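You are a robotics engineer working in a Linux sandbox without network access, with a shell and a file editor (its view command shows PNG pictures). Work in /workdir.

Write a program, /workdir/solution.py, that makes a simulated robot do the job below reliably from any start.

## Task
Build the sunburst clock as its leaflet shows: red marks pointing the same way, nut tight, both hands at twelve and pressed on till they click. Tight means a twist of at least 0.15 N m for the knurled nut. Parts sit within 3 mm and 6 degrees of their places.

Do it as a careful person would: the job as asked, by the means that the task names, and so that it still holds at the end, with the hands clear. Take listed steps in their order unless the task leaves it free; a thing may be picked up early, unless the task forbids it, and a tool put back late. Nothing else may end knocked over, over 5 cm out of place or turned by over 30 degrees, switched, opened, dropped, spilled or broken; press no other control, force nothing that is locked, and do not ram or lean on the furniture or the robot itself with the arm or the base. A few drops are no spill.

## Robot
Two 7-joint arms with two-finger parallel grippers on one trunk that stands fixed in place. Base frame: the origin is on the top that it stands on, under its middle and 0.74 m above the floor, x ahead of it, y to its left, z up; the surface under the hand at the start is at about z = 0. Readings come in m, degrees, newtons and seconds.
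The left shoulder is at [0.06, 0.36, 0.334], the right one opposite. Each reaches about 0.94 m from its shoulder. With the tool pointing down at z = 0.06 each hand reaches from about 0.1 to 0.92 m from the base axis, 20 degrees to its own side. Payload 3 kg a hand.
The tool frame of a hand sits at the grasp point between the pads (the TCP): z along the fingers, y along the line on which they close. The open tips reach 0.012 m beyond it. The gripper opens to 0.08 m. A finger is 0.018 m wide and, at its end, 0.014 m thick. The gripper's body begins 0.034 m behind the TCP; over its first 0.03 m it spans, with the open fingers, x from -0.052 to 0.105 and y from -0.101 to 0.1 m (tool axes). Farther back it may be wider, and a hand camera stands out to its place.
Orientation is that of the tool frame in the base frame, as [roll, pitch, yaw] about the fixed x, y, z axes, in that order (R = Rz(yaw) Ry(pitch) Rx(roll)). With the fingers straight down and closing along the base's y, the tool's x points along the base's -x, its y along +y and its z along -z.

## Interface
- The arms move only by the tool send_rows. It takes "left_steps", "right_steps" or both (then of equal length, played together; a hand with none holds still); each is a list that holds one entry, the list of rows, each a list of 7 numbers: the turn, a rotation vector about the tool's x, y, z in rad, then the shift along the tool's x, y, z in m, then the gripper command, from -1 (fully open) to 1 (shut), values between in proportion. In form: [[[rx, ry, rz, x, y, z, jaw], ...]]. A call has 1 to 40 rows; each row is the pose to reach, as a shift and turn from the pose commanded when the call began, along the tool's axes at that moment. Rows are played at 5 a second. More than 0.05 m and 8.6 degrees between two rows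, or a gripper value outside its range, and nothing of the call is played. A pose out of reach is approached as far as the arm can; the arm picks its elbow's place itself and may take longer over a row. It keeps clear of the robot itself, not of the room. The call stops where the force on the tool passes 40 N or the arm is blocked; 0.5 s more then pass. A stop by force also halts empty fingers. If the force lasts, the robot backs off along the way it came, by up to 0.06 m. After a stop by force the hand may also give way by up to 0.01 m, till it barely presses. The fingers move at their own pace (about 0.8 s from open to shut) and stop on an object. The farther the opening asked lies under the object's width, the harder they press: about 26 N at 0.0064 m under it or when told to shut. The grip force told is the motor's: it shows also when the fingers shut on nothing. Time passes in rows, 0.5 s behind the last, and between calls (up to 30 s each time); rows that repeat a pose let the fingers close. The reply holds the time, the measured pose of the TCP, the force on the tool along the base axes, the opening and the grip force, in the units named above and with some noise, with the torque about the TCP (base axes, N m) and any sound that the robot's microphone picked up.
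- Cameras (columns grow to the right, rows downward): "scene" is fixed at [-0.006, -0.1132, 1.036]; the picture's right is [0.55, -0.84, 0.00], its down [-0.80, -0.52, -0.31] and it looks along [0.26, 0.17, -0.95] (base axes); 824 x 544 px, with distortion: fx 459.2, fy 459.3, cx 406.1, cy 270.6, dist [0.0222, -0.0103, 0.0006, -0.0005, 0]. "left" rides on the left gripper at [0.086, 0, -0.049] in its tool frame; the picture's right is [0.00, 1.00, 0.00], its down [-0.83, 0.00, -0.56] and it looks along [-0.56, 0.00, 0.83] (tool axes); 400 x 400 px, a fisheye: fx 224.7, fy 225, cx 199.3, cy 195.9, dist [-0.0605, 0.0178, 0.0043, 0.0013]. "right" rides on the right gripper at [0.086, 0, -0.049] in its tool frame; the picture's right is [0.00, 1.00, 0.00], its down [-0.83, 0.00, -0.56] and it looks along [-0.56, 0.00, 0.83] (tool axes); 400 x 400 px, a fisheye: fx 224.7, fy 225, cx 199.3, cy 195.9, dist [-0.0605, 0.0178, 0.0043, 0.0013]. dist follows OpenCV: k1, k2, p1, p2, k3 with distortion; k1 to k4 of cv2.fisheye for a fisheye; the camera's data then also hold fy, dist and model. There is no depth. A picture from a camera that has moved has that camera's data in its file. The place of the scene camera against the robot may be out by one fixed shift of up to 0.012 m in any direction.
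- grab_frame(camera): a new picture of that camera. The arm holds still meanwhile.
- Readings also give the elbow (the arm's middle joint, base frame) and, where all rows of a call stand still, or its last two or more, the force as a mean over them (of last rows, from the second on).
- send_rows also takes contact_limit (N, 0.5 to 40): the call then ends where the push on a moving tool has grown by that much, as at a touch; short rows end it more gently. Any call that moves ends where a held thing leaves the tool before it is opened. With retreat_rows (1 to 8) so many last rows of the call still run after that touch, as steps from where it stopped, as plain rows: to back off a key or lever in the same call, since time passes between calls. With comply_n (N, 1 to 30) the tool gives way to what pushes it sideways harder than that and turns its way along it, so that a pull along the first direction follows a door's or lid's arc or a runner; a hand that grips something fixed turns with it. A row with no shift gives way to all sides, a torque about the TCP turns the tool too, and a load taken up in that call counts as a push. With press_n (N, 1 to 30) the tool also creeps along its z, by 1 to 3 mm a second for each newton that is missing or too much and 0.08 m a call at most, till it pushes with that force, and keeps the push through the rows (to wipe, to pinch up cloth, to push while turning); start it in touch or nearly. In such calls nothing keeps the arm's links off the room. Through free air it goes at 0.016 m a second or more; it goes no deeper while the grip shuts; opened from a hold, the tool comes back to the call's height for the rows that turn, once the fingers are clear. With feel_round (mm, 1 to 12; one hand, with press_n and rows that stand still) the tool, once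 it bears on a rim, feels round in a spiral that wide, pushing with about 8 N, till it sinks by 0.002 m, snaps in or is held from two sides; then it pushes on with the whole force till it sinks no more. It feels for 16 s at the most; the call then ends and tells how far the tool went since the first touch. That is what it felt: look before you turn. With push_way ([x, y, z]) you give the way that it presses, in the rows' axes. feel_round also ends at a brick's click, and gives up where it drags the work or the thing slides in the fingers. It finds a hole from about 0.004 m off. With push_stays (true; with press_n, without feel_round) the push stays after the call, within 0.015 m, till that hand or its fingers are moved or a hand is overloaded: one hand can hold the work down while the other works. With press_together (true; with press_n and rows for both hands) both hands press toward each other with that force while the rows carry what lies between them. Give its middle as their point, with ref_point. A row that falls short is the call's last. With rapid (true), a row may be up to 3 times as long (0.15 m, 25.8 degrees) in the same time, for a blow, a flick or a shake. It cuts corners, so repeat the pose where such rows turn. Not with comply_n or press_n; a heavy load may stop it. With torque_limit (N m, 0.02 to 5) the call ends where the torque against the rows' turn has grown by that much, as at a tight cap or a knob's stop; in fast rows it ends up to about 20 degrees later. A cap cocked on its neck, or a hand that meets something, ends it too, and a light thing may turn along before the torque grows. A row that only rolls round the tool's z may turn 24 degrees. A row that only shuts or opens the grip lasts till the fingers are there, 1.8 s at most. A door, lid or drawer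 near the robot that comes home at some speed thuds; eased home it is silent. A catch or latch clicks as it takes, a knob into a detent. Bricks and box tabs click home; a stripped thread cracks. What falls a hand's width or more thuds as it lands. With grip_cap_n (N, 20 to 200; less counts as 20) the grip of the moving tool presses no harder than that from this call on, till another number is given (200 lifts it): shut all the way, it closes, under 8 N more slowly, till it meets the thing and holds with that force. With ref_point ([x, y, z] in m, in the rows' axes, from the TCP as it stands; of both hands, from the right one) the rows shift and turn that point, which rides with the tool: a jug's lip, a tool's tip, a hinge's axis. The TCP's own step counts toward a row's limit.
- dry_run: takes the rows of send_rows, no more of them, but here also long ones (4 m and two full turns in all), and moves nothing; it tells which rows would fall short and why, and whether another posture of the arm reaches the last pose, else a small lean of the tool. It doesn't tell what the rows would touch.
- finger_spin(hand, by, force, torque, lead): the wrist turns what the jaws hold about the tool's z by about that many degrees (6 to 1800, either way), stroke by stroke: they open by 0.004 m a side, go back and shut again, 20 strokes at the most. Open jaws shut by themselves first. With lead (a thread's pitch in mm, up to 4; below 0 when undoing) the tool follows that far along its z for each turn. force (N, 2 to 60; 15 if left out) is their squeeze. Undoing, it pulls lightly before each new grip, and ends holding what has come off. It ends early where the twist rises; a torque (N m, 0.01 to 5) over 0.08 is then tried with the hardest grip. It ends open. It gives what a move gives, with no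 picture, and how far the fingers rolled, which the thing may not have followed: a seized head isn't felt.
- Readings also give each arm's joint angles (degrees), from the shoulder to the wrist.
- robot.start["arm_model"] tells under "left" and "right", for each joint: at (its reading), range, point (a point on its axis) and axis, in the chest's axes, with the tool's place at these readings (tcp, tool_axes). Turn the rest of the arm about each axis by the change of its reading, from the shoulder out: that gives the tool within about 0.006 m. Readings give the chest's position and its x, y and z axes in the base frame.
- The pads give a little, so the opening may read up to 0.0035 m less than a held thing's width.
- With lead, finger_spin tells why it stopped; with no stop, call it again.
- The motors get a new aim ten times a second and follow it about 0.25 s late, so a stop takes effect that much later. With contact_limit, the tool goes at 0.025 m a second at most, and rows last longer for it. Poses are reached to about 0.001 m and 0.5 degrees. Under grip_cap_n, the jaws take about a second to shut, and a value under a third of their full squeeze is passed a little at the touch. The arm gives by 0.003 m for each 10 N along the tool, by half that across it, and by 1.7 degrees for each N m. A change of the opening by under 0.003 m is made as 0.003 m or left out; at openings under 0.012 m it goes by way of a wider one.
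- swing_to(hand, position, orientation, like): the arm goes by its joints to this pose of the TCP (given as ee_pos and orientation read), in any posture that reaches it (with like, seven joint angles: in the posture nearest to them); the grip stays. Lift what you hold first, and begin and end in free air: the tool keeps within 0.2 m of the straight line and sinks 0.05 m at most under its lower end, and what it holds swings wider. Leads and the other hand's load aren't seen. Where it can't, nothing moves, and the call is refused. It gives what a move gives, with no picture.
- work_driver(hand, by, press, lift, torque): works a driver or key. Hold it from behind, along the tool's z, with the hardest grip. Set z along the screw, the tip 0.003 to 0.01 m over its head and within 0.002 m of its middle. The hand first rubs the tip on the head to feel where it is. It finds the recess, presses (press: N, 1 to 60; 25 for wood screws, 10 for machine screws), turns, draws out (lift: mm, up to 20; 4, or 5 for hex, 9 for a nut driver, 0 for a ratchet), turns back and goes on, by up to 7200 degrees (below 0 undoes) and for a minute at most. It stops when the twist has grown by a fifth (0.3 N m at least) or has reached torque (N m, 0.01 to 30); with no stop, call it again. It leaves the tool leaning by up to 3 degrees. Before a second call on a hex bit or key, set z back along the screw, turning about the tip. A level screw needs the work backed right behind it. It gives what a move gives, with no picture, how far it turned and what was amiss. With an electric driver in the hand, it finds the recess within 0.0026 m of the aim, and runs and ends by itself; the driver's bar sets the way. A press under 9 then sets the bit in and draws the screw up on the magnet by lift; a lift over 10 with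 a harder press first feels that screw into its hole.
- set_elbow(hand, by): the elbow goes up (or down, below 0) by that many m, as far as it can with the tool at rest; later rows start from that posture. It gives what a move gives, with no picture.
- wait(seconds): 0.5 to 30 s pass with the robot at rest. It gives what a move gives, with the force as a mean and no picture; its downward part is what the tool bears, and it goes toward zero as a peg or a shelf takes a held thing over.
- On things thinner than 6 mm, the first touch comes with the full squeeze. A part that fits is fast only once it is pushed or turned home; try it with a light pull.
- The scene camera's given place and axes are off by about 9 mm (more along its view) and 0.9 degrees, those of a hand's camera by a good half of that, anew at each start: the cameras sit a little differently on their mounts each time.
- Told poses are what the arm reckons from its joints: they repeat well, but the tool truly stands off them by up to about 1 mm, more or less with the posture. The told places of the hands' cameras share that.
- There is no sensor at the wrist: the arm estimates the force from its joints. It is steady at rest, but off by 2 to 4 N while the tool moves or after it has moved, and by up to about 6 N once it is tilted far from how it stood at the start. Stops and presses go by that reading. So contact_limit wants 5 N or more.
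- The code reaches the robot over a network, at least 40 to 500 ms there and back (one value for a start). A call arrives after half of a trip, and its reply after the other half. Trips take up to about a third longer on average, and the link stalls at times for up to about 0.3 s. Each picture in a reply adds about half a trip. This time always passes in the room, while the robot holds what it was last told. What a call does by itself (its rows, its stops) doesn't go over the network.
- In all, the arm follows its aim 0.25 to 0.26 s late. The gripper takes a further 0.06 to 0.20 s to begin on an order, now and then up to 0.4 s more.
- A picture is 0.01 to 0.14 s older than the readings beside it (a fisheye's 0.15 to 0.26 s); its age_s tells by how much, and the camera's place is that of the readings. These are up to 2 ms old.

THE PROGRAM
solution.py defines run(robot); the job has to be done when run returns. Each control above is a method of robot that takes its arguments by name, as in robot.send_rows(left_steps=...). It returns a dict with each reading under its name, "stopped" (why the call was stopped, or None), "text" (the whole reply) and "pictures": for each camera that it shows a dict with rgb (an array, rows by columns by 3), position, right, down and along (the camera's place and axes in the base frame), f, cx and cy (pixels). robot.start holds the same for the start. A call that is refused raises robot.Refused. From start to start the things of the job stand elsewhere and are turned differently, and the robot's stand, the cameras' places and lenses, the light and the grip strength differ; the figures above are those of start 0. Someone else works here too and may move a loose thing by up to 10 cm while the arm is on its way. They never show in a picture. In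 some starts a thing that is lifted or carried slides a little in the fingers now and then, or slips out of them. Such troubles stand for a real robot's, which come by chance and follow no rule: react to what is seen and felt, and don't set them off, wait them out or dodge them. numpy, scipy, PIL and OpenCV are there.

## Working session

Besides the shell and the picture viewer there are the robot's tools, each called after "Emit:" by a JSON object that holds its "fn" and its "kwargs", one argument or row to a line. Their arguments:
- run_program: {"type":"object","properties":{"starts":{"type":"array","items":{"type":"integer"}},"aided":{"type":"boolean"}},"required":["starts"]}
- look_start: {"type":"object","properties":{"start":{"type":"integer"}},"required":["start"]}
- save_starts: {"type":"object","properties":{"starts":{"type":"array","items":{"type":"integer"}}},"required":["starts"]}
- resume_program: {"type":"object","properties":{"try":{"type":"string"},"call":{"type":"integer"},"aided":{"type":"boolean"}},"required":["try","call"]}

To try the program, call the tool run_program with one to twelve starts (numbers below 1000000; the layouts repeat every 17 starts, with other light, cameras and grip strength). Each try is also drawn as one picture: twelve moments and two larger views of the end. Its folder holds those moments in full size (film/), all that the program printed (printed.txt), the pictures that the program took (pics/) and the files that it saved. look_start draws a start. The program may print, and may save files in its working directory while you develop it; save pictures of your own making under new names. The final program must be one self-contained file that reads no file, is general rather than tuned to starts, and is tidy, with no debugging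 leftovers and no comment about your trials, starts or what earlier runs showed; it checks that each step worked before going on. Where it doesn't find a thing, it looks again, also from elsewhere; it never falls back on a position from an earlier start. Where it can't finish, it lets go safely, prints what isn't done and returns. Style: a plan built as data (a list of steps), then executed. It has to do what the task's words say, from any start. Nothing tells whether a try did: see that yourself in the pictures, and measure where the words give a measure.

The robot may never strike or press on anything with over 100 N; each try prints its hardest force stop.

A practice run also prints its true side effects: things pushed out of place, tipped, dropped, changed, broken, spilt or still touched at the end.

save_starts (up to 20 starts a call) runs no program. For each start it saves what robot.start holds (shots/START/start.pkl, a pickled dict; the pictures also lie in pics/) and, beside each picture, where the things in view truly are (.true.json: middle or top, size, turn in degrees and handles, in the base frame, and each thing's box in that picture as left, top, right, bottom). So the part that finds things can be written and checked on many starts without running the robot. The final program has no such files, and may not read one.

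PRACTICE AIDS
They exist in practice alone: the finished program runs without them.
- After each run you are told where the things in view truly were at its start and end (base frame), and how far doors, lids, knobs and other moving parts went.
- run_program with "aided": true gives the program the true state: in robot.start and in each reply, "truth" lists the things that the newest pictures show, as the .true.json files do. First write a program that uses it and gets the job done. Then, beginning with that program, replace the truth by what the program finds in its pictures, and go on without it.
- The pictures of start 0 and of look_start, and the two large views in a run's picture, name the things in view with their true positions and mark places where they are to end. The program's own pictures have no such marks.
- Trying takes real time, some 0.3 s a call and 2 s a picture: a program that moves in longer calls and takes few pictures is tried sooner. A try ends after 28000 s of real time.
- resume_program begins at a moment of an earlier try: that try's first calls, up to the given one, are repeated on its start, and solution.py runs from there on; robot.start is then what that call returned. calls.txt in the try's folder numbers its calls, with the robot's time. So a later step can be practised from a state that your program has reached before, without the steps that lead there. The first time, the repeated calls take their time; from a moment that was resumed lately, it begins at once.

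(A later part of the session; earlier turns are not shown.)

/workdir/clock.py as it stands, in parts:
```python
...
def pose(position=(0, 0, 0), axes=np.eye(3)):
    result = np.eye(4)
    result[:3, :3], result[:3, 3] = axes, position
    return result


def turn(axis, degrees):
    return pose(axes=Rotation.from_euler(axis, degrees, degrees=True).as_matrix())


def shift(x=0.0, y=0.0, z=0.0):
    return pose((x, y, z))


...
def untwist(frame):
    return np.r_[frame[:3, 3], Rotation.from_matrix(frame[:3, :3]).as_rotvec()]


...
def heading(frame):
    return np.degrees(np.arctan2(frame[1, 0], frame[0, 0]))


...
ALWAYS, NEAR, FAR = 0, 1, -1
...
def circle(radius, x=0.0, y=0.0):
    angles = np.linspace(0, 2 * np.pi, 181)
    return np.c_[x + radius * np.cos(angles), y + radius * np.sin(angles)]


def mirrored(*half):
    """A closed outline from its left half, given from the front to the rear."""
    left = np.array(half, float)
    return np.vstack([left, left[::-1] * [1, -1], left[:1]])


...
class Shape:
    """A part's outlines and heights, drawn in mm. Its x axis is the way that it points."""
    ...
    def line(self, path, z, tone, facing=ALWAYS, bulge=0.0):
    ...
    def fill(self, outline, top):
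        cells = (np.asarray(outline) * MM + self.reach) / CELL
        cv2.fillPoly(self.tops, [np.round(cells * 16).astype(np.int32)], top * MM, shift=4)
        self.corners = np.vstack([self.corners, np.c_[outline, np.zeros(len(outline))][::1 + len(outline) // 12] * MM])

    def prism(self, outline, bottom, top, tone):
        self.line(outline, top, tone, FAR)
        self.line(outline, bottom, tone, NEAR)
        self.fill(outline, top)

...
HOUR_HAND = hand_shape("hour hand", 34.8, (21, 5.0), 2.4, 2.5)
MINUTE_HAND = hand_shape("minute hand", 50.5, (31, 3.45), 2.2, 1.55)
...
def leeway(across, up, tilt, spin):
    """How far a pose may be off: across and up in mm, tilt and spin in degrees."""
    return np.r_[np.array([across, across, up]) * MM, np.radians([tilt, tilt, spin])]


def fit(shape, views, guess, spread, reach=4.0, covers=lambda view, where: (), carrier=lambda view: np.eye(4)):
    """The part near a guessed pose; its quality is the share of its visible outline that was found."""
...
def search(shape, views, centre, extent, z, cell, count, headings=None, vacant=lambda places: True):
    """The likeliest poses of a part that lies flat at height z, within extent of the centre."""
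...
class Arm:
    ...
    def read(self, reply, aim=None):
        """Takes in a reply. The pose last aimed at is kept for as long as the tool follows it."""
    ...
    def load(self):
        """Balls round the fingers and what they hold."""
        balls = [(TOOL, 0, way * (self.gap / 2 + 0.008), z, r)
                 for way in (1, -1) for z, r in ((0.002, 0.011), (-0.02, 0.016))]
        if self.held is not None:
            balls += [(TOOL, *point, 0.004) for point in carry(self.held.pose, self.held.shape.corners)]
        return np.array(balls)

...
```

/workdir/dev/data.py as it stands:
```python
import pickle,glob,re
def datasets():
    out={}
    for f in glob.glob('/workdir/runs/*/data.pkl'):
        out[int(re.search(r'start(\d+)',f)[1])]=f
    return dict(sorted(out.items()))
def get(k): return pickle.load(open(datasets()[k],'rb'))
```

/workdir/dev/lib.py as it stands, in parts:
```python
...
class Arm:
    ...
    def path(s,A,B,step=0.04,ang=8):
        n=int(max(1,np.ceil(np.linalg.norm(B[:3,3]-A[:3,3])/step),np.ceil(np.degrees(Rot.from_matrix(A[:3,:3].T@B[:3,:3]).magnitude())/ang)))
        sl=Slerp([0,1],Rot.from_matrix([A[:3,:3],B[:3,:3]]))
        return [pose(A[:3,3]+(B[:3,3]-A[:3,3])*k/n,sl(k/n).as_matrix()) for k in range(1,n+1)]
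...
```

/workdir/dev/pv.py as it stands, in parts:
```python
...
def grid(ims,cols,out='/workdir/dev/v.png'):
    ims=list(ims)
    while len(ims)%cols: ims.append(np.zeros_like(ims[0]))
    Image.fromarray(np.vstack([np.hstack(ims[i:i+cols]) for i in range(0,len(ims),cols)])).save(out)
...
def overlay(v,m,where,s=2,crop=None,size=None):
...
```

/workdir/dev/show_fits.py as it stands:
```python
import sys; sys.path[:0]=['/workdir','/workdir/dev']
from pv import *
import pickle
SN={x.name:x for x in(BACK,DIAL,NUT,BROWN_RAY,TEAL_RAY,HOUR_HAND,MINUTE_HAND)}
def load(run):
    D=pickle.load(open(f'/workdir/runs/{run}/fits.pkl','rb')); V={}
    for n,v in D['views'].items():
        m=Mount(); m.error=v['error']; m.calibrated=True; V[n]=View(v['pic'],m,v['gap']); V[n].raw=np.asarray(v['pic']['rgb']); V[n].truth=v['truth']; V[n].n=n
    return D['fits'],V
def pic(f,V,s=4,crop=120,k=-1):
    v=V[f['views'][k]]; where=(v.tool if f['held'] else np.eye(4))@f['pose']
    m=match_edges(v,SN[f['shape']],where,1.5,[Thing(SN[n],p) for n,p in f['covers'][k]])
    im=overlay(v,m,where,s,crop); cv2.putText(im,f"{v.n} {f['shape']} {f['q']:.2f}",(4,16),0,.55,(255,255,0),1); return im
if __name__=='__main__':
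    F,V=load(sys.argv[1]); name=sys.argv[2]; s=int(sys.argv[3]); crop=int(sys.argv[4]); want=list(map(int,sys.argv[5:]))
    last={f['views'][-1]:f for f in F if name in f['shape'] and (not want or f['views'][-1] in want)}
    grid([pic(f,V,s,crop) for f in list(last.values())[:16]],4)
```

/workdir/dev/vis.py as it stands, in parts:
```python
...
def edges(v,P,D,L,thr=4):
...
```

```bash
cd /workdir; for d in runs/0[3-6]*/; do n=$(grep -c "left the tool" $d/log.txt 2>/dev/null); echo -n "$(basename $d):${n:-x}:$(grep -c DROP $d/printed.txt) "; done; echo; grep -h "left the tool" runs/*/log.txt | cut -c1-130; sed -n 85,135p runs/060_start100/log.txt | grep -v "fit#" | cut -c1-200
```

```text
030_start4:0:0 031_start7:x:0 031_start8:x:0 032_start5:0:0 033_start5:0:0 034_start5:0:0 035_start19:x:0 035_start20:x:0 036_start17:0:0 036_start18:0:0 036_start21:0:0 036_start22:0:0 037_start21:x:0 038_start21:x:0 039_start21:x:0 040_start21:x:0 041_start21:x:0 042_start17:0:0 042_start18:0:0 043_start18:x:0 044_start18:x:0 045_start18:x:0 046_start18:x:0 047_start18:x:0 048_start18:1:0 048_start21:0:0 048_start23:0:0 048_start28:0:0 049_start23:0:0 049_start24:0:0 049_start26:0:0 049_start27:0:0 049_start29:0:0 049_start32:0:0 050_start25:0:0 050_start27:0:0 050_start30:0:0 050_start31:2:0 050_start33:0:0 050_start34:0:0 050_start35:0:0 050_start36:0:0 050_start37:0:0 050_start38:0:0 051_start39:1:0 051_start40:0:0 051_start41:0:0 051_start42:0:0 051_start43:0:0 051_start44:0:0 051_start45:0:0 051_start46:0:0 051_start47:0:0 051_start48:0:0 052_start39:0:0 053_start18:0:4 053_start22:0:3 053_start39:0:1 053_start43:0:3 053_start46:0:3 053_start5:1:1 054_start5:0:0 055_start5:0:0 056_start22:1:0 057_start22:1:0 058_start46:3:0 059_start49:0:0 059_start52:0:0 059_start56:0:0 059_start61:0:0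 059_start62:0:0 059_start73:0:0 060_start100:0:0 060_start101:0:0 060_start102:0:0 060_start103:0:0 060_start104:0:0 060_start105:0:0 060_start106:0:0 060_start107:0:0 060_start108:1:0 060_start109:0:0 
 #562 set_down l {} z=108.9 F=[1.6, -0.3, 0.3] T=0.15 gap=0.0/18.0 ['heard: thud', 'stopped (left hand): the held thing left the t
 #128 lift r {} z=84.7 F=[1.1, 1.0, 0.4] T=-0.07 gap=0.0/21.2 ['stopped in row 5 (right hand): the held thing left the tool; the c
 #383 lift l {} z=73.2 F=[-0.8, 2.2, -1.3] T=-0.08 gap=0.0/21.5 ['stopped in row 4 (left hand): the held thing left the tool; the 
 #134 set_down l {} z=122.7 F=[0.2, -1.0, 3.9] T=0.14 gap=0.0/18.5 ['stopped (left hand): the held thing left the tool; the comman
 #161 close_on l {} z=25.3 F=[0.2, -1.5, -1.8] T=0.14 gap=0.0/30.6 ['stopped in row 1 (left hand): the held thing left the tool; t
 #97 lift l {} z=42.7 F=[-1.3, -2.1, -1.7] T=-0.07 gap=0.0/28.1 ['stopped in row 2 (left hand): the held thing left the tool; the 
 #178 swing_to l {} z=161.5 F=[-0.8, -1.3, 0.2] T=-0.1 gap=0.0/27.3 ['heard: thud', 'stopped (left hand): the held thing left the 
 #185 lift l {} z=84.4 F=[1.0, 1.6, -1.3] T=-0.08 gap=0.0/17.9 ['stopped in row 4 (left hand): the held thing left the tool; the c
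 #367 run r {'grip_cap_n': 20} z=26.8 F=[1.1, -1.3, -1.2] T=0.32 gap=0.0/17.4 ['stopped in row 3 (right hand): the held thing left
 #468 set_down l {'contact_limit': 8.0} z=30.0 F=[-1.8, 0.9, 1.2] T=0.22 gap=0.0/17.1 ['stopped in row 12 (left hand): the held th
 #542 carry_over l {} z=141.8 F=[-1.9, 0.3, 0.9] T=0.24 gap=0.0/20.9 ['heard: thud', 'stopped (left hand): the held thing left the
 #146 approach r {'contact_limit': 8.0} z=40.3 F=[-0.2, 0.9, 1.8] T=-0.07 gap=0.032/0.1 
 #149 close_on r {'contact_limit': 7.0} z=23.4 F=[-0.3, 0.8, 2.2] T=0.07 gap=0.032/0.1 
 #158 lower r {'contact_limit': 8.0} z=42.0 F=[0.9, -0.8, 0.7] T=-0.04 gap=0.0254/21.9 
 #168 lower r {'contact_limit': 6.0} z=31.7 F=[-0.2, -0.9, 1.0] T=-0.12 gap=0.0254/21.8 ['stopped in row 10 (right hand): the force on the tool changed by as much as was asked; the commanded pose now 
   offset [-0.37 -0.31 -0.79 -0.12  0.07  0.24]
   offset [-0.37 -0.31 -0.79 -0.12  0.07  0.24]
   on clock long brown ray -120.0 []
== 3 long brown ray at 8 call 172 t=295.5 real=678
choice None
choice ('right', 'cost 3.8 drawback 0.0 yaw 180 tilt 0 x 0 open 32 parked 45.0', array([ 64.,  49.,   9.,  83.,  -9.,  49., -19.]), array([291.74, 322.68,  10.04]))
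choice ('right', 'cost 4.3 drawback 1.5 yaw 180 tilt 0 x -25 open 29 parked -50.0', array([ 37.,  54.,  43.,  91., -43.,  53.,  -0.]), array([271.93, 319.94,  10.04]))
choice ('right', 'cost 4.8 drawback 1.5 yaw 180 tilt 0 x -25 open 29 parked -50.0', array([ 41.,  50.,  38.,  94., -38.,  50.,  -0.]), array([252.12, 317.2 ,  10.04]))
choice ('right', 'cost 7.7 drawback 2.6 yaw 180 tilt 0 x -43 open 26 parked 45.0', array([ 63.,  39.,  12., 102., -11.,  40., -14.]), array([232.31, 314.46,  10.04]))
choice None
choice None
choice None
choice ('left', 'cost 2.8 drawback 0.0 yaw 90 tilt 0 x -28 open 34 parked -50.0', array([ 16.,   2.,  -6., 168.,   1.,   9.,  16.]), array([308.69, 324.64,   0.  ]))
 #178 slide_rest l {'contact_limit': 8.0} z=36.9 F=[1.3, -0.3, 0.8] T=0.24 gap=0.0357/0.1 
 #179 slide_rest l {'contact_limit': 8.0} z=36.0 F=[0.5, -1.0, -0.1] T=0.25 gap=0.0357/0.0 
 #180 close_on l {'contact_limit': 7.0} z=16.2 F=[1.1, 0.4, 0.3] T=0.15 gap=0.0357/0.1 
 #182 slide_rest l {'contact_limit': 12.0} z=16.6 F=[0.3, -0.9, 0.1] T=-0.11 gap=0.009/22.2 ['stopped in row 3 (left hand): the force on the tool changed by as much as was asked; the commanded pose no
 #183 slide_rest l {'contact_limit': 12.0} z=16.3 F=[0.8, -0.6, 1.5] T=0.05 gap=0.009/22.4 ['stopped in row 5 (left hand): the force on the tool changed by as much as was asked; the commanded pose now
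 #184 slide_rest l {'contact_limit': 12.0} z=16.3 F=[0.2, -0.5, 1.9] T=0.28 gap=0.009/22.0 ['stopped in row 6 (left hand): the force on the tool changed by as much as was asked; the commanded pose now
choice ('right', 'cost 9.1 drawback 2.6 yaw 180 tilt 0 x -43 open 26 parked 45.0', array([ 62.,  39.,  14., 102., -14.,  41., -12.]), array([228.08, 314.48,  10.04]))
choice ('left', 'cost 4.4 drawback 0.0 yaw 180 tilt 0 x 0 open 32 parked -50.0', array([-31.,  12.,  49., 156., 151., -18., -39.]), array([291.74, 322.68,  10.04]))
choice ('right', 'cost 5.4 drawback 1.5 yaw 180 tilt 0 x -25 open 29 parked -50.0', array([ 37.,  54.,  43.,  91., -43.,  53.,  -0.]), array([271.93, 319.94,  10.04]))
choice ('right', 'cost 5.9 drawback 1.5 yaw 180 tilt 0 x -25 open 29 parked -50.0', array([ 41.,  50.,  38.,  94., -38.,  50.,  -0.]), array([252.12, 317.2 ,  10.04]))
choice ('right', 'cost 8.9 drawback 2.6 yaw 180 tilt 0 x -43 open 26 parked 45.0', array([ 61.,  39.,  15., 102., -14.,  41., -12.]), array([232.31, 314.46,  10.04]))
choice None
choice None
choice None
choice ('left', 'cost 2.5 drawback 0.0 yaw -90 tilt 0 x -28 open 34 parked -50.0', array([   8.,    6.,   -1.,  163.,    0.,   12., -165.]), array([344.09, 330.14,   0.  ]))
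 #191 slide_rest l {'contact_limit': 8.0} z=36.0 F=[0.0, 0.3, 0.8] T=0.16 gap=0.034/0.0 
 #192 close_on l {'contact_limit': 7.0} z=16.2 F=[0.8, 1.6, -0.3] T=0.21 gap=0.034/0.1 
 #194 slide_rest l {'contact_limit': 12.0} z=16.1 F=[0.0, 1.3, 1.0] T=0.11 gap=0.009/22.1 
choice ('left', 'cost 4.5 drawback 0.0 yaw 180 tilt 0 x 0 open 32 parked -50.0', array([  50.,   12.,  -50.,  156., -150.,  -18., -112.]), array([291.88, 322.08,  10.04]))
```

```bash
cd /workdir; grep -l "seek_near hour hand" runs/*/log.txt; for r in $(grep -l "DROP 9" runs/*/log.txt); do echo $r; grep -A12 "^DROP 9" $r | cut -c1-170; done; cat dev/pv.py | head -60; cat dev/t29.py | head -30; grep -n "thud" -A12 runs/048_start18/log.txt | cut -c1-170
```

```text
runs/053_start18/log.txt
runs/053_start39/log.txt
runs/053_start43/log.txt
runs/053_start18/log.txt
DROP 9 hour hand mode 1 [292. -17. 106.]
   fit#696 seek_back clock back q=0.73 n=155 d=[ 1.25  0.16 -0.38  0.04  0.25  0.2 ] at=[339.61 140.19  -0.38]
   fit#696 seek_back clock back q=0.20 n=128 d=[ 4.45 -0.58 -0.41  0.02 -0.15  1.79] at=[381.15 173.87  -0.41]
   fit#696 seek_back clock back q=0.18 n=192 d=[ 3.99 -1.95 -2.35 -0.03  0.    0.31] at=[384.62 157.04  -2.35]
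   fit#696 seek_back clock back q=0.72 n=158 d=[-0.04  0.1  -0.11 -0.03  0.17 -0.  ] at=[339.59 140.3   -0.5 ]
   fit#696 candidates hour hand q=0.48 n=50 d=[-0.18 -2.19  0.04  0.   -0.05  5.07] at=[406.74  53.34  48.04]
   fit#696 candidates hour hand q=0.52 n=46 d=[-0.02  3.02 -0.1  -0.01 -0.01 -8.55] at=[390.72 116.63  47.9 ]
   fit#696 refit_propped hour hand q=0.66 n=59 d=[ 0.73  2.48 -1.86  8.55 -2.92  3.56] at=[381.37  19.5   20.29]
   seek_near hour hand [292. -17.] [390.7 116.6  47.9] (93, 0) [([0.281, -0.037, 0.005], -138.0, 90)]
choice ('right', 'cost 0.9 drawback 0.0 yaw 40 tilt 0 x 0 open 18 parked -50.0', array([ 61.,  23.,  -5., 121.,   4.,  36., 100.]), array([390.72, 116.63,  47.9 ]))
   fit#700 recognise hour hand q=0.20 n=56 d=[-1.25  0.14  0.03 -0.01 -0.02 -3.82] at=[390.64 115.37  47.93]
   fit#700 recognise hour hand q=0.18 n=56 d=[ 3.2   0.13 -0.17  0.03 -0.   -2.28] at=[409.46 139.25  47.73]
   fit#700 recognise hour hand q=0.20 n=55 d=[-0.24 -1.61 -0.   -0.   -0.02  0.11] at=[365.79 120.97  47.9 ]
runs/053_start39/log.txt
DROP 9 hour hand mode 2 [293.  65.  99.]
   fit#592 seek_back clock back q=0.90 n=285 d=[-1.2  -0.68  0.15  0.09  0.15  0.95] at=[294.06  65.27   0.15]
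   fit#592 seek_back clock back q=0.12 n=297 d=[ 2.44  1.2  -2.18 -0.05 -0.09  1.04] at=[279.95 105.55  -2.18]
   fit#592 seek_back clock back q=0.91 n=285 d=[ 0.    0.02  0.02  0.02  0.05 -0.  ] at=[294.07  65.29   0.17]
   fit#592 candidates hour hand q=0.72 n=109 d=[ 0.58  0.49  1.12  0.01 -0.14 -2.36] at=[293.55  65.34  39.12]
   fit#592 candidates hour hand q=0.47 n=109 d=[ 0.06 -0.29 -0.84  0.03  0.04 -2.49] at=[292.85  62.72  47.16]
   fit#592 refit_propped hour hand q=0.72 n=109 d=[-0.35  2.17 -9.1   1.08 -1.83 -0.29] at=[293.16  64.9   41.06]
   fit#592 refit_propped hour hand q=0.72 n=108 d=[ 0.99  1.33 -6.09  6.7  -2.22  2.09] at=[293.37  63.95  44.  ]
   fit#592 refit_propped hour hand q=0.68 n=105 d=[ 1.7   0.74 -3.48  6.66 -7.53  4.08] at=[293.46  63.3   46.32]
   fit#592 refit_propped hour hand q=0.72 n=109 d=[-0.39  3.34 -8.59  8.64 -1.28 -0.2 ] at=[293.11  64.85  41.2 ]
   fit#592 refit_propped hour hand q=0.72 n=109 d=[-0.34  5.14 -7.97 18.95 -1.79 -0.43] at=[293.15  64.82  40.92]
   fit#592 refit_propped hour hand q=0.72 n=110 d=[-1.61  2.26 -9.23  0.75  5.35 -0.62] at=[293.22  64.97  40.8 ]
   fit#592 refit_propped hour hand q=0.67 n=110 d=[-3.45  2.41 -9.12  3.1  12.93 -2.54] at=[293.45  65.05  40.41]
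runs/053_start43/log.txt
DROP 9 hour hand mode 1 [190. -99.  72.]
   fit#709 candidates hour hand q=0.87 n=110 d=[-1.01 -1.13  0.36  0.02 -0.04  4.31] at=[191.48 -99.87   0.36]
   fit#709 candidates hour hand q=0.50 n=74 d=[ 2.85 -3.13  0.09 -0.    0.04 16.  ] at=[324.06  14.72   0.09]
   fit#709 candidates hour hand q=0.53 n=55 d=[-1.42 -0.15 -0.03  0.    0.    0.32] at=[293.66  39.34  -0.03]
   seek_near hour hand [191. -99.] [191.5 -99.9   0.4] (-24, 0) [([0.203, -0.105, 0.005], -115.0, 0)]
choice ('right', 'cost 3.7 drawback 0.3 yaw -15 tilt 0 x 0 open 23 parked -50.0', array([ -15.,  -24.,   98.,  168.,   72.,   26., -126.]), array([191.48, -99.87,   0.36]
   fit#714 recognise hour hand q=1.00 n=56 d=[-0.17 -0.14  0.04  0.04  0.01  0.1 ] at=[191.26 -99.93   0.4 ]
   fit#714 recognise hour hand q=1.00 n=56 d=[-0.17 -0.14  0.03  0.04  0.01  1.01] at=[191.26 -99.92   0.39]
   fit#714 recognise hour hand q=0.26 n=53 d=[ 3.69 -1.24  0.07  0.01 -0.    3.32] at=[ 210.05 -108.83    0.44]
   fit#714 recognise minute hand q=0.30 n=70 d=[-0.16 -0.23 -0.06  0.    0.01 -1.28] at=[ 191.24 -100.02    0.3 ]
   fit#714 recognise minute hand q=0.39 n=70 d=[-0.18 -0.16 -0.1   0.01  0.01 -1.16] at=[191.25 -99.94   0.27]
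   fit#714 recognise minute hand q=0.22 n=67 d=[-1.    1.2   0.    0.   -0.02 -4.11] at=[ 215.82 -113.4     0.37]
 #715 approach r {'contact_limit': 8.0} z=29.8 F=[-0.1, -0.8, -0.1] T=0.02 gap=0.0235/0.1 
import sys,time; sys.path[:0]=['/workdir','/workdir/dev']
from clock import *
from data import *
from PIL import Image
np.set_printoptions(precision=2,suppress=True,linewidth=200)
def grid(ims,cols,out='/workdir/dev/v.png'):
    ims=list(ims)
    while len(ims)%cols: ims.append(np.zeros_like(ims[0]))
    Image.fromarray(np.vstack([np.hstack(ims[i:i+cols]) for i in range(0,len(ims),cols)])).save(out)
def true_pose(t):
    n=t['name']; c=t['centre']; z=t['foot_top_z'][0]
    if 'ray' in n and 'rest' not in n: return shift(c[0],c[1],z)@turn('z',t['yaw'])@shift(-.006 if 'brown' in n else .008)
    off={'clock back':-.0103,'short hour hand':-.014,'long minute hand':-.0215,'clock leaflet':-.0965}.get(n,0)
    return shift(c[0],c[1],z)@turn('z',t['yaw']+90)@shift(off)
SH={'clock back':BACK,'short hour hand':HOUR_HAND,'long minute hand':MINUTE_HAND,'clock leaflet':LEAFLET,'clock dial':DIAL,'knurled nut':NUT,'long brown ray':BROWN_RAY,'short teal ray':TEAL_RAY}
def views(d,mounts=None):
    mounts=mounts or {s:Mount() for s in SIDES}; out=[]
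    for s in d['shots']:
        v=View(s['pic'],mounts[s['side']],s['gap']); v.tag=s['tag']; v.side=s['side']; v.truth=s['truth']; v.raw=s['pic']['rgb']; out.append(v)
    return out
def tr(v,name,d=None):
    L=[t for t in v.truth if t['name']==name] or ([t for t in d['truth'] if t['name']==name] if d else [])
    return [true_pose(t) for t in L]
def err(A,B):
    return np.r_[(A[:3,3]-B[:3,3])*1e3,wrap(heading(A)-heading(B)),lean(A)]
def overlay(v,m,where,s=2,crop=None,size=None):
    im=cv2.resize(getattr(v,'raw',np.clip(v.image,0,255).astype(np.uint8)),None,fx=s,fy=s,interpolation=cv2.INTER_CUBIC)
    px=v.pixels(carry(where,m.points)); r=((px-m.pixels)*m.normals).sum(1)
    for p,q,f,e in zip(px,m.pixels,m.found,r):
        col=(0,255,0) if f and abs(e)<.8 else (255,0,255) if f else (0,80,255)
        cv2.circle(im,tuple(np.round((p+.5)*s-.5).astype(int)),1,col,-1)
        if f and abs(e)>=.8: cv2.line(im,tuple(np.round((p+.5)*s-.5).astype(int)),tuple(np.round((q+.5)*s-.5).astype(int)),col,1)
    if crop:
        c=((px.max(0)+px.min(0))/2*s).astype(int) if len(px) else np.array([200*s]*2); h=crop*s//2
        im=np.pad(im,((h,h),(h,h),(0,0)))[c[1]:c[1]+2*h,c[0]:c[0]+2*h].copy()
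    return im
import pickle
def cviews(k):
    d=get(k); V=views(d); C=pickle.load(open('/workdir/dev/cals.pkl','rb'))
    for v in V: v.mount.error=C[k,v.side][0]; v.mount.calibrated=True
    return d,V
import sys; sys.path[:0]=['/workdir','/workdir/dev']
from show_fits import *
import spy
def mk(path):
    j=Job.__new__(Job); j.room=Room(); s=pickle.load(open(path,'rb'))
    j.back=j.room.clock=s['back']; j.loose=[Thing(SN[n],p) for n,p in s['loose']]; j.mounted=[Thing(SN[n],p) for n,p in s['mounted']]
    j.room.leaflet=s['leaflet']; j.room.clutter=s['clutter']; j.kit_places=s['kit']; j.ray_places=s['rays']; j.barred=[]; j.rest,j.rest_home=s.get('rest') or [level(np.median(j.ray_places,0),0.)]*2; j.ray_places=[p if 'rest' in s else inv(j.rest)@p for p in j.ray_places]; j.misses=[]; j.last_seen={}
    j.room.postures={k:PARKED[0] for k in SIDES}
    class A:
        def __init__(a,side): a.side=side; a.posture=PARKED[0]; a.held=None
    j.arms={k:A(k) for k in SIDES}
    return j
if __name__=='__main__':
    j=mk(f'/workdir/runs/{sys.argv[1]}/state{sys.argv[2]}.pkl')
    t=min([t for t in j.loose if t.shape is BROWN_RAY],key=lambda t:t.pose[0,3]); print(t.pose[:3,3],heading(t.pose))
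    for x,yaw,tilt in product((-.04,-.032,-.025,-.015,0,.012,.022,.035,.045),(0,180),(0,-10,-20,-30,15,30,38,45,52)):
        out=[]
        for skew in (0,12,-12,22,-22,30,-30,38,-38,45,-45):
            g=grip_at((x,0,0),yaw,tilt,ray_width(t.shape,x),.0055,skew=skew); tool=t.pose@g.tool
            if not hand_fits(tool,g.opening): continue
            best=[]
            for arm in j.arms.values():
                c=np.inf
                for P in PARKED:
                    with j.room.supposing(j.other(arm).side,P): c=min(c,j.posture_over(arm,tool,PARKED[0],g.opening)[0])
                    if c<np.inf: break
                if c<np.inf: best.append(f'{arm.side[0]}{c:.0f}')
            if best: out.append(f"s{skew}:{'/'.join(best)}{'' if j.has_room(t,g) else '(X)'}")
        if out: print(x,yaw,tilt,out,flush=True)
428: #562 set_down l {} z=108.9 F=[1.6, -0.3, 0.3] T=0.15 gap=0.0/18.0 ['heard: thud', 'stopped (left hand): the held thing left the tool; the commanded pose is now the m
429-   fit#573 seek minute hand q=0.80 n=140 d=[ 1.26  0.72 -0.06 -0.03  0.02  0.07] at=[ 164.09 -202.5    -0.06]
430-choice ('left', 'cost 4.6 drawback 0.0 yaw 0 tilt 0 x 0 open 23 parked 45.0', array([ 61.,  30.,  18., 122., -17.,  31.,  -5.]), array([ 164.09, -202.5 ,   -0.06]))
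431-   fit#583 recognise minute hand q=0.97 n=70 d=[-2.39  0.44 -0.42  0.02 -0.03  0.06] at=[ 163.38 -204.82   -0.48]
432-   fit#583 recognise minute hand q=0.97 n=70 d=[ 0.51  0.78 -0.5   0.01 -0.03  0.14] at=[ 163.37 -204.89   -0.56]
433-   fit#583 recognise minute hand q=0.29 n=66 d=[ 0.35  0.69  0.01 -0.03 -0.02 -2.62] at=[ 167.71 -178.95   -0.05]
434-   fit#583 recognise hour hand q=0.50 n=56 d=[-1.75  0.32 -0.19 -0.01  0.02 -2.71] at=[ 163.57 -204.2    -0.25]
435-   fit#583 recognise hour hand q=0.54 n=56 d=[-0.17 -1.   -0.29 -0.01  0.01 -1.42] at=[ 163.55 -204.32   -0.35]
436-   fit#583 recognise hour hand q=0.27 n=52 d=[ 3.32 -0.21  0.05  0.01  0.02  2.62] at=[ 166.24 -183.21   -0.01]
437- #584 approach l {'contact_limit': 8.0} z=29.9 F=[-1.3, 1.7, 0.8] T=0.21 gap=0.0231/0.1 
438-   fit#586 approach minute hand q=0.90 n=70 d=[-0.86 -0.08 -0.    0.01 -0.03 -0.06] at=[ 163.36 -205.68   -0.48]
439- #587 feel_height l {'contact_limit': 7.0} z=16.0 F=[0.5, -0.8, 0.2] T=0.2 gap=0.0231/0.0 
440- #588 feel_height l {'contact_limit': 6.0} z=12.8 F=[1.5, 0.3, 0.1] T=0.31 gap=0.0231/0.0 ['stopped in row 9 (left hand): the force on the tool changed by as much as 
```

```bash
cd /workdir; cp -r src dev/src_v6; cp clock.py dev/keep/clock_060.py; cat > dev/t40.py <<'E'
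import sys; sys.path[:0]=['/workdir','/workdir/dev']
from t29 import *
def hand_shape(name, tip, waist, root, hole, blade_at=0.5):
    shape = Shape(name, 2, 53)
    blade = mirrored((tip, 0), waist, (6, root))
    for side in (blade[:3], blade[3:6]):
        shape.line(side, blade_at, "black")
    shape.fill(blade, blade_at + 0.5)
    shape.prism(circle(5.9)[12:-12], 0, 8.8, "black")
    shape.line(circle(hole), 9, "dark")
    return shape
def toppled_shape(name, tip, waist, root, way):
    shape = Shape(name, 2, 53)
    x, width = np.array([(6, root), waist, (tip, 0)]).T
    middle = 6 - x * (6 - waist[1]) / waist[0]
    up, across = circle(5.9, 0)[np.r_[150:180, 0:31]].T
    for side in (1, -1):
        shape.line([(0, 4.5 * side), (0, -4.5 * side)], 6, "black", bulge=5.9)
        for rise, facing in ((1, FAR), (-1, NEAR)):
            shape.line(np.c_[-side * across, 0 * up + 4.5 * side], 6 + rise * up, "black", facing)
            shape.line(np.c_[x, 0 * x + 0.5 * side - 4 * way][::-side], (middle + rise * width)[::-side], "black", facing)
    shape.fill(mirrored((6, 4.5), (-6, 4.5)), 6)
    return shape
H=(34.8, (21, 5.0), 2.4); M=(50.5, (31, 3.45), 2.2)
VAR={'hour':[HOUR_HAND,hand_shape('hour D',*H,2.5,8.5),toppled_shape('hour SL',*H,1),toppled_shape('hour SR',*H,-1)],
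 'minute':[MINUTE_HAND,hand_shape('minute D',*M,1.55,8.5),toppled_shape('minute SL',*M,1),toppled_shape('minute SR',*M,-1)]}
if __name__=='__main__':
    ims=[]
    for run,name,c,sets in (('060_start108','minute',(.389,-.054),[(552,555),(559,),(562,)]),('060_start108','minute',(.205,-.31),[(528,),(531,)]),('053_start18','hour',(.27,-.03),[(693,696)]),('053_start43','hour',(.19,-.1),[(706,709),(714,)])):
        F,V=load(run); print(run,[n for n in V if n>sets[0][0]-10][:8])
        for ns in sets:
            ns=[min(V,key=lambda k:abs(k-n)) for n in ns]; views=[V[n] for n in ns]; best=None
            for sh in VAR[name]:
                t0=time.time()
                ts=sorted([fit(sh,views,g,leeway(3,.5,.3,6),3) for g in search(sh,views,np.array(c),.1,0.,.002,4)],key=lambda t:-t.quality)
                t=ts[0]; print(' ',ns,sh.name,[round(u.quality,2) for u in ts],sum(len(m.found) for m in t.matches),len(sh.edges.bulge),t.pose[:3,3]*1e3,round(heading(t.pose)),f'{time.time()-t0:.1f}s')
                if best is None or t.quality>best.quality: best=t
            for v,m in zip(views,best.matches): ims.append(overlay(v,m,best.pose,4,90))
    grid(ims,4)
E
python dev/t40.py
```

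```text
060_start108 [555, 552, 559, 562, 571, 575, 578, 589]
  [552, 555] minute hand [np.float64(0.75), np.float64(0.43), np.float64(0.38), np.float64(0.32)] 140 86 [389.54 -54.34   1.  ] -93 0.4s
  [552, 555] minute D [np.float64(0.71), np.float64(0.44), np.float64(0.38), np.float64(0.34)] 140 86 [389.52 -53.52  -0.58] -95 0.5s
  [552, 555] minute SL [np.float64(0.55), np.float64(0.49), np.float64(0.44), np.float64(0.4)] 130 122 [389.25 -54.44   0.22] -88 0.7s
  [552, 555] minute SR [np.float64(0.55), np.float64(0.54), np.float64(0.43), np.float64(0.29)] 130 122 [388.81 -54.47  -0.02] -98 0.6s
  [559] minute hand [np.float64(0.89), np.float64(0.48), np.float64(0.39), np.float64(0.34)] 70 86 [388.79 -53.1   -0.09] -93 0.3s
  [559] minute D [np.float64(0.89), np.float64(0.38), np.float64(0.32), np.float64(0.24)] 70 86 [388.77 -53.98   0.28] -93 0.2s
  [559] minute SL [np.float64(0.42), np.float64(0.4), np.float64(0.28), np.float64(0.22)] 60 122 [407.61   9.78   0.17] 125 0.4s
  [559] minute SR [np.float64(0.38), np.float64(0.36), np.float64(0.28), np.float64(0.25)] 56 122 [415.65  18.68   0.14] 134 0.4s
  [562] minute hand [np.float64(0.76), np.float64(0.74), np.float64(0.44), np.float64(0.17)] 21 86 [370.37  15.47   0.08] -87 0.3s
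  [562] minute D [np.float64(1.0), np.float64(0.8), np.float64(0.59), np.float64(0.2)] 16 86 [367.78   9.42   0.09] -81 0.3s
  [562] minute SL [np.float64(0.78), np.float64(0.43), np.float64(0.18), np.float64(0.14)] 27 122 [371.22 -24.03  -0.  ] 94 0.4s
  [562] minute SR [np.float64(0.54), np.float64(0.38), np.float64(0.29), np.float64(0.09)] 11 122 [368.31  19.95   0.  ] -88 0.4s
060_start108 [521, 528, 531, 539, 555, 552, 559, 562]
  [528] minute hand [np.float64(1.0), np.float64(0.58), np.float64(0.37), np.float64(0.24)] 16 86 [ 107.47 -249.17   -0.07] 166 0.2s
  [528] minute D [np.float64(0.94), np.float64(0.67), np.float64(0.46), np.float64(0.34)] 17 86 [ 105.74 -249.36    0.01] 165 0.2s
  [528] minute SL [np.float64(0.77), np.float64(0.69), np.float64(0.37), np.float64(0.24)] 26 122 [ 108.94 -315.23   -0.01] 163 0.4s
  [528] minute SR [np.float64(0.96), np.float64(0.67), np.float64(0.43), np.float64(0.22)] 27 122 [ 106.44 -250.25   -0.04] 160 0.4s
  [531] minute hand [np.float64(0.84), np.float64(0.5), np.float64(0.43), np.float64(0.34)] 14 86 [ 115.07 -255.53    0.09] -28 0.2s
  [531] minute D [np.float64(1.0), np.float64(0.36), np.float64(0.32), np.float64(0.31)] 15 86 [ 114.21 -255.09    0.16] -28 0.2s
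  [531] minute SL [np.float64(0.79), np.float64(0.44), np.float64(0.33), np.float64(0.29)] 16 122 [ 146.95 -316.09    0.  ] 171 0.4s
  [531] minute SR [np.float64(0.68), np.float64(0.5), np.float64(0.19), np.float64(0.17)] 28 122 [ 122.73 -311.58   -0.  ] -11 0.4s
053_start18 [696, 693, 700, 712, 709, 721, 718, 725]
  [693, 696] hour hand [np.float64(0.33), np.float64(0.3), np.float64(0.28), np.float64(0.23)] 112 72 [291.4  -26.36   0.16] -144 0.4s
  [693, 696] hour D [np.float64(0.34), np.float64(0.33), np.float64(0.31), np.float64(0.22)] 50 72 [363.2   60.97  -0.01] -56 0.4s
  [693, 696] hour SL [np.float64(0.95), np.float64(0.51), np.float64(0.48), np.float64(0.24)] 100 92 [291.6  -26.79  -0.3 ] -138 0.5s
  [693, 696] hour SR [np.float64(0.5), np.float64(0.38), np.float64(0.21), np.float64(0.19)] 100 92 [291.39 -26.43  -0.11] -154 0.5s
053_start43 [706, 709, 714, 717, 725, 730, 733, 743]
  [706, 709] hour hand [np.float64(0.87), np.float64(0.33), np.float64(0.26), np.float64(0.15)] 110 72 [191.47 -99.87   0.35] -24 0.3s
  [706, 709] hour D [np.float64(0.62), np.float64(0.25), np.float64(0.23), np.float64(0.21)] 112 72 [191.42 -99.79  -0.02] -30 0.3s
  [706, 709] hour SL [np.float64(0.55), np.float64(0.35), np.float64(0.33), np.float64(0.22)] 100 92 [191.07 -99.86  -0.28] -19 0.5s
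  [706, 709] hour SR [np.float64(0.54), np.float64(0.44), np.float64(0.3), np.float64(0.2)] 99 92 [190.85 -99.96  -0.28] -32 0.5s
  [714] hour hand [np.float64(1.0), np.float64(0.85), np.float64(0.57), np.float64(0.19)] 56 72 [191.1  -99.78   0.08] -24 0.2s
  [714] hour D [np.float64(0.64), np.float64(0.64), np.float64(0.5), np.float64(0.23)] 14 72 [ 89.61 -43.22  -0.08] -31 0.2s
  [714] hour SL [np.float64(0.58), np.float64(0.35), np.float64(0.18), np.float64(0.0)] 26 92 [166.71  -0.53  -0.02] 73 0.3s
  [714] hour SR [np.float64(0.89), np.float64(0.58), np.float64(0.3), np.float64(0.28)] 19 92 [150.82 -18.28  -0.08] 138 0.3s
```

View /workdir/dev/v.png

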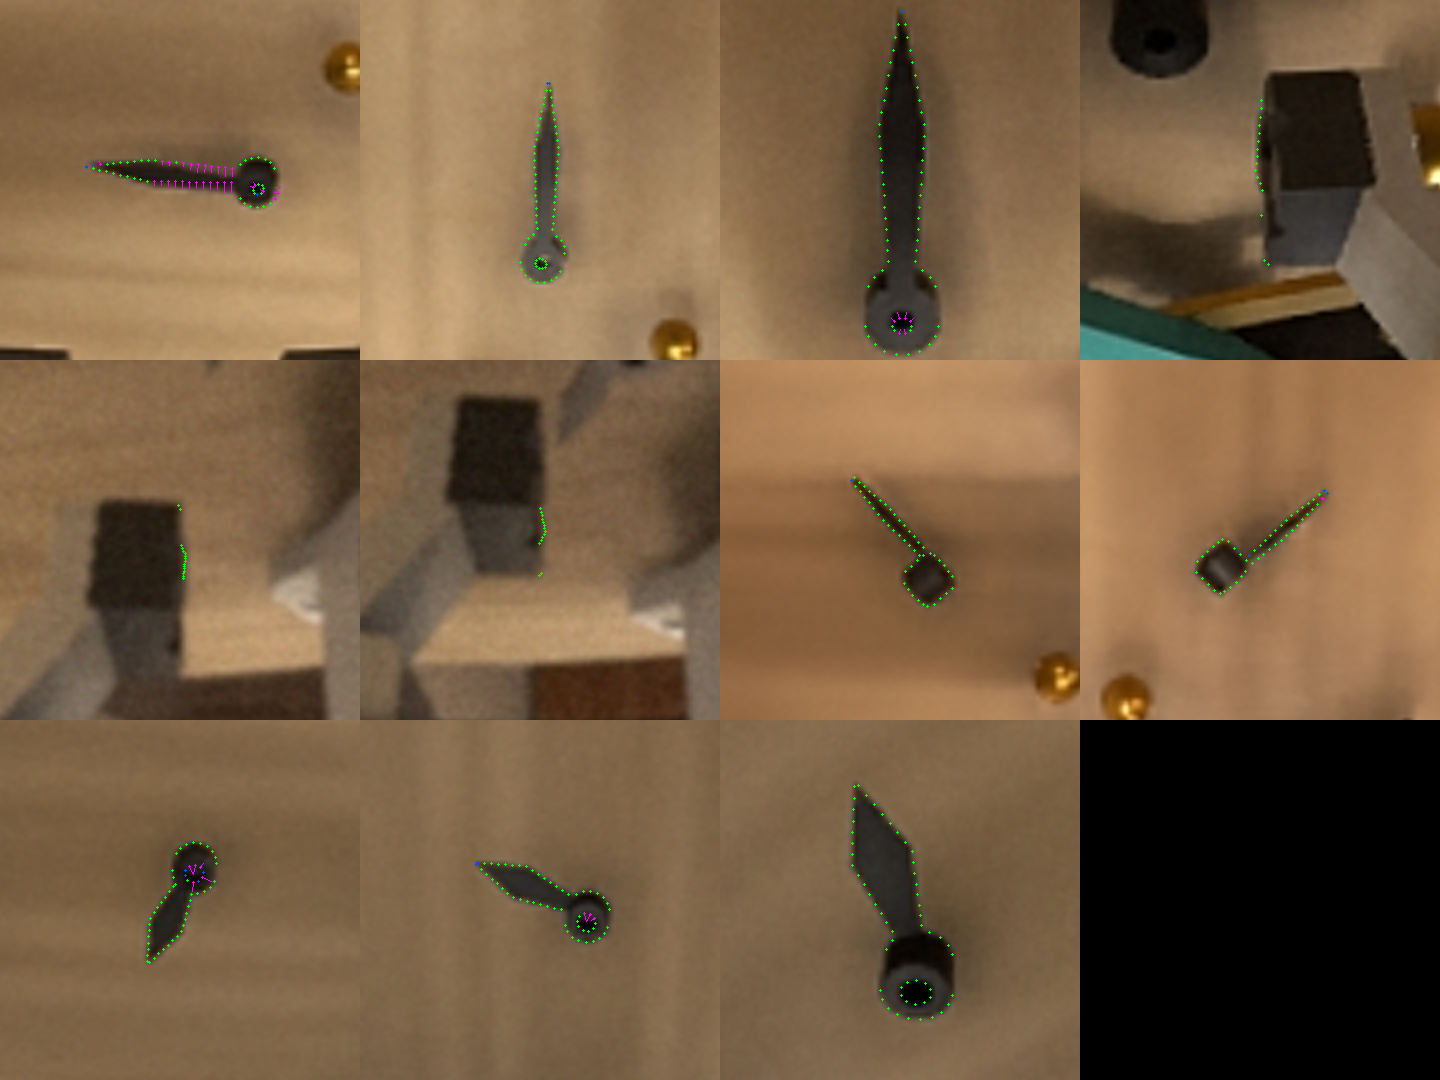

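```bash
cd /workdir; cat > dev/t41.py <<'E'
from t40 import *
F,V=load('060_start108'); sh=VAR['minute'][1]
for views in ([V[552],V[555]],[V[552],V[555],V[559],V[562]]):
    g=shift(.3895,-.0535,0)@turn('z',-93)
    t=fit(sh,views,g,leeway(3,2,8,6),4); print(t.quality,t.pose[:3,3]*1e3,untwist(inv(g)@t.pose)*np.r_[[1e3]*3,[57.3]*3])
E
cd dev; python t41.py; cd ..; python - <<'E'
import pickle
d=pickle.load(open('/workdir/runs/060_start108/state10.pkl','rb')); print(d.keys(), d['n'])
E
sed -n 530,560p runs/060_start108/calls.txt; grep -n "^==" runs/053_start18/log.txt | tail -4; sed -n 670,695p runs/053_start18/calls.txt
```

```text
0.9214285714285714 [389.41 -53.62   1.85] [ 0.12 -0.08  1.85  3.69 10.89 -0.28]
0.9035714285714286 [388.96 -53.62   2.16] [ 0.14 -0.54  2.16  1.   10.31 -0.24]
dict_keys(['back', 'loose', 'mounted', 'leaflet', 'clutter', 'kit', 'rays', 'rest', 'err', 'n']) 521
530 866.9 s send_rows
531 870.9 s send_rows
532 872.4 s send_rows
533 873.4 s send_rows
534 874.5 s send_rows
535 876.2 s send_rows
536 877.1 s send_rows
537 877.4 s grab_frame
538 879.2 s send_rows
539 882.5 s swing_to
540 884.2 s swing_to
541 885.1 s send_rows
542 886.6 s send_rows
543 889.3 s swing_to
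544 891.3 s swing_to
545 893.9 s swing_to
546 896.6 s swing_to
547 898.5 s swing_to
548 900.4 s swing_to
549 902.1 s send_rows
550 902.3 s grab_frame
551 904.9 s swing_to
552 905.8 s send_rows
553 906.0 s grab_frame
554 912.4 s send_rows
555 914.0 s swing_to
556 914.9 s send_rows
557 915.1 s grab_frame
558 918.0 s send_rows
559 918.9 s send_rows
560 919.1 s grab_frame
370:== 8 nut on its thread call 506 t=714.9 real=745
397:== 9 nut tight call 543 t=760.4 real=784
495:== 10 hour hand at twelve call 662 t=997.7 real=1226
1448:== end call 2425 t=4357.0 real=3887
670 1018.2 s send_rows
671 1019.5 s send_rows
672 1020.4 s send_rows
673 1020.5 s grab_frame
674 1021.9 s send_rows
675 1024.0 s swing_to
676 1025.4 s send_rows
677 1026.8 s send_rows
678 1027.6 s send_rows
679 1029.0 s send_rows
680 1031.2 s swing_to
681 1034.1 s swing_to
682 1036.6 s swing_to
683 1038.5 s swing_to
684 1040.0 s send_rows
685 1040.1 s grab_frame
686 1042.5 s swing_to
687 1043.3 s send_rows
688 1043.3 s grab_frame
689 1049.4 s send_rows
690 1053.2 s swing_to
691 1054.0 s send_rows
692 1054.0 s grab_frame
693 1055.5 s swing_to
694 1058.1 s swing_to
695 1060.7 s swing_to
```

```bash
cd /workdir; python - <<'E'
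import glob,re,collections
c=collections.Counter(); lv=collections.Counter()
for f in sorted(glob.glob('runs/*/log.txt')):
    s=open(f).read()
    for blk in re.split(r'\n== ',s):
        if re.match(r'1[01] (hour|minute)',blk) and 'click_home' in blk:
            sn=[l for l in blk.split('\n') if 'snap' in l]
            c[len(sn)]+=1
            if not sn: print(f,blk[:30])
            elif f>'runs/060': lv[' '.join(sn[0].split()[1:5:1][0:1]+sn[0].split()[3:5])]+=1
            elif 'click_home' not in sn[0]: print(f,sn[0][:120])
print(c,lv)
E
grep -h "passed its" runs/060*/log.txt | cut -c1-200
```

```text
runs/060_start108/log.txt 11 minute hand at twelve call 
Counter({1: 88, 0: 1}) Counter({"click_home {'press_n': 18}": 15, "click_home {'press_n': 14}": 4})
 #297 feel_height r {'contact_limit': 6.0} z=12.2 F=[-0.5, 0.0, 1.3] T=0.07 gap=0.0365/0.1 ['stopped in row 13 (right hand): the force on the tool passed its limit at 40 N (the readings are from after
```

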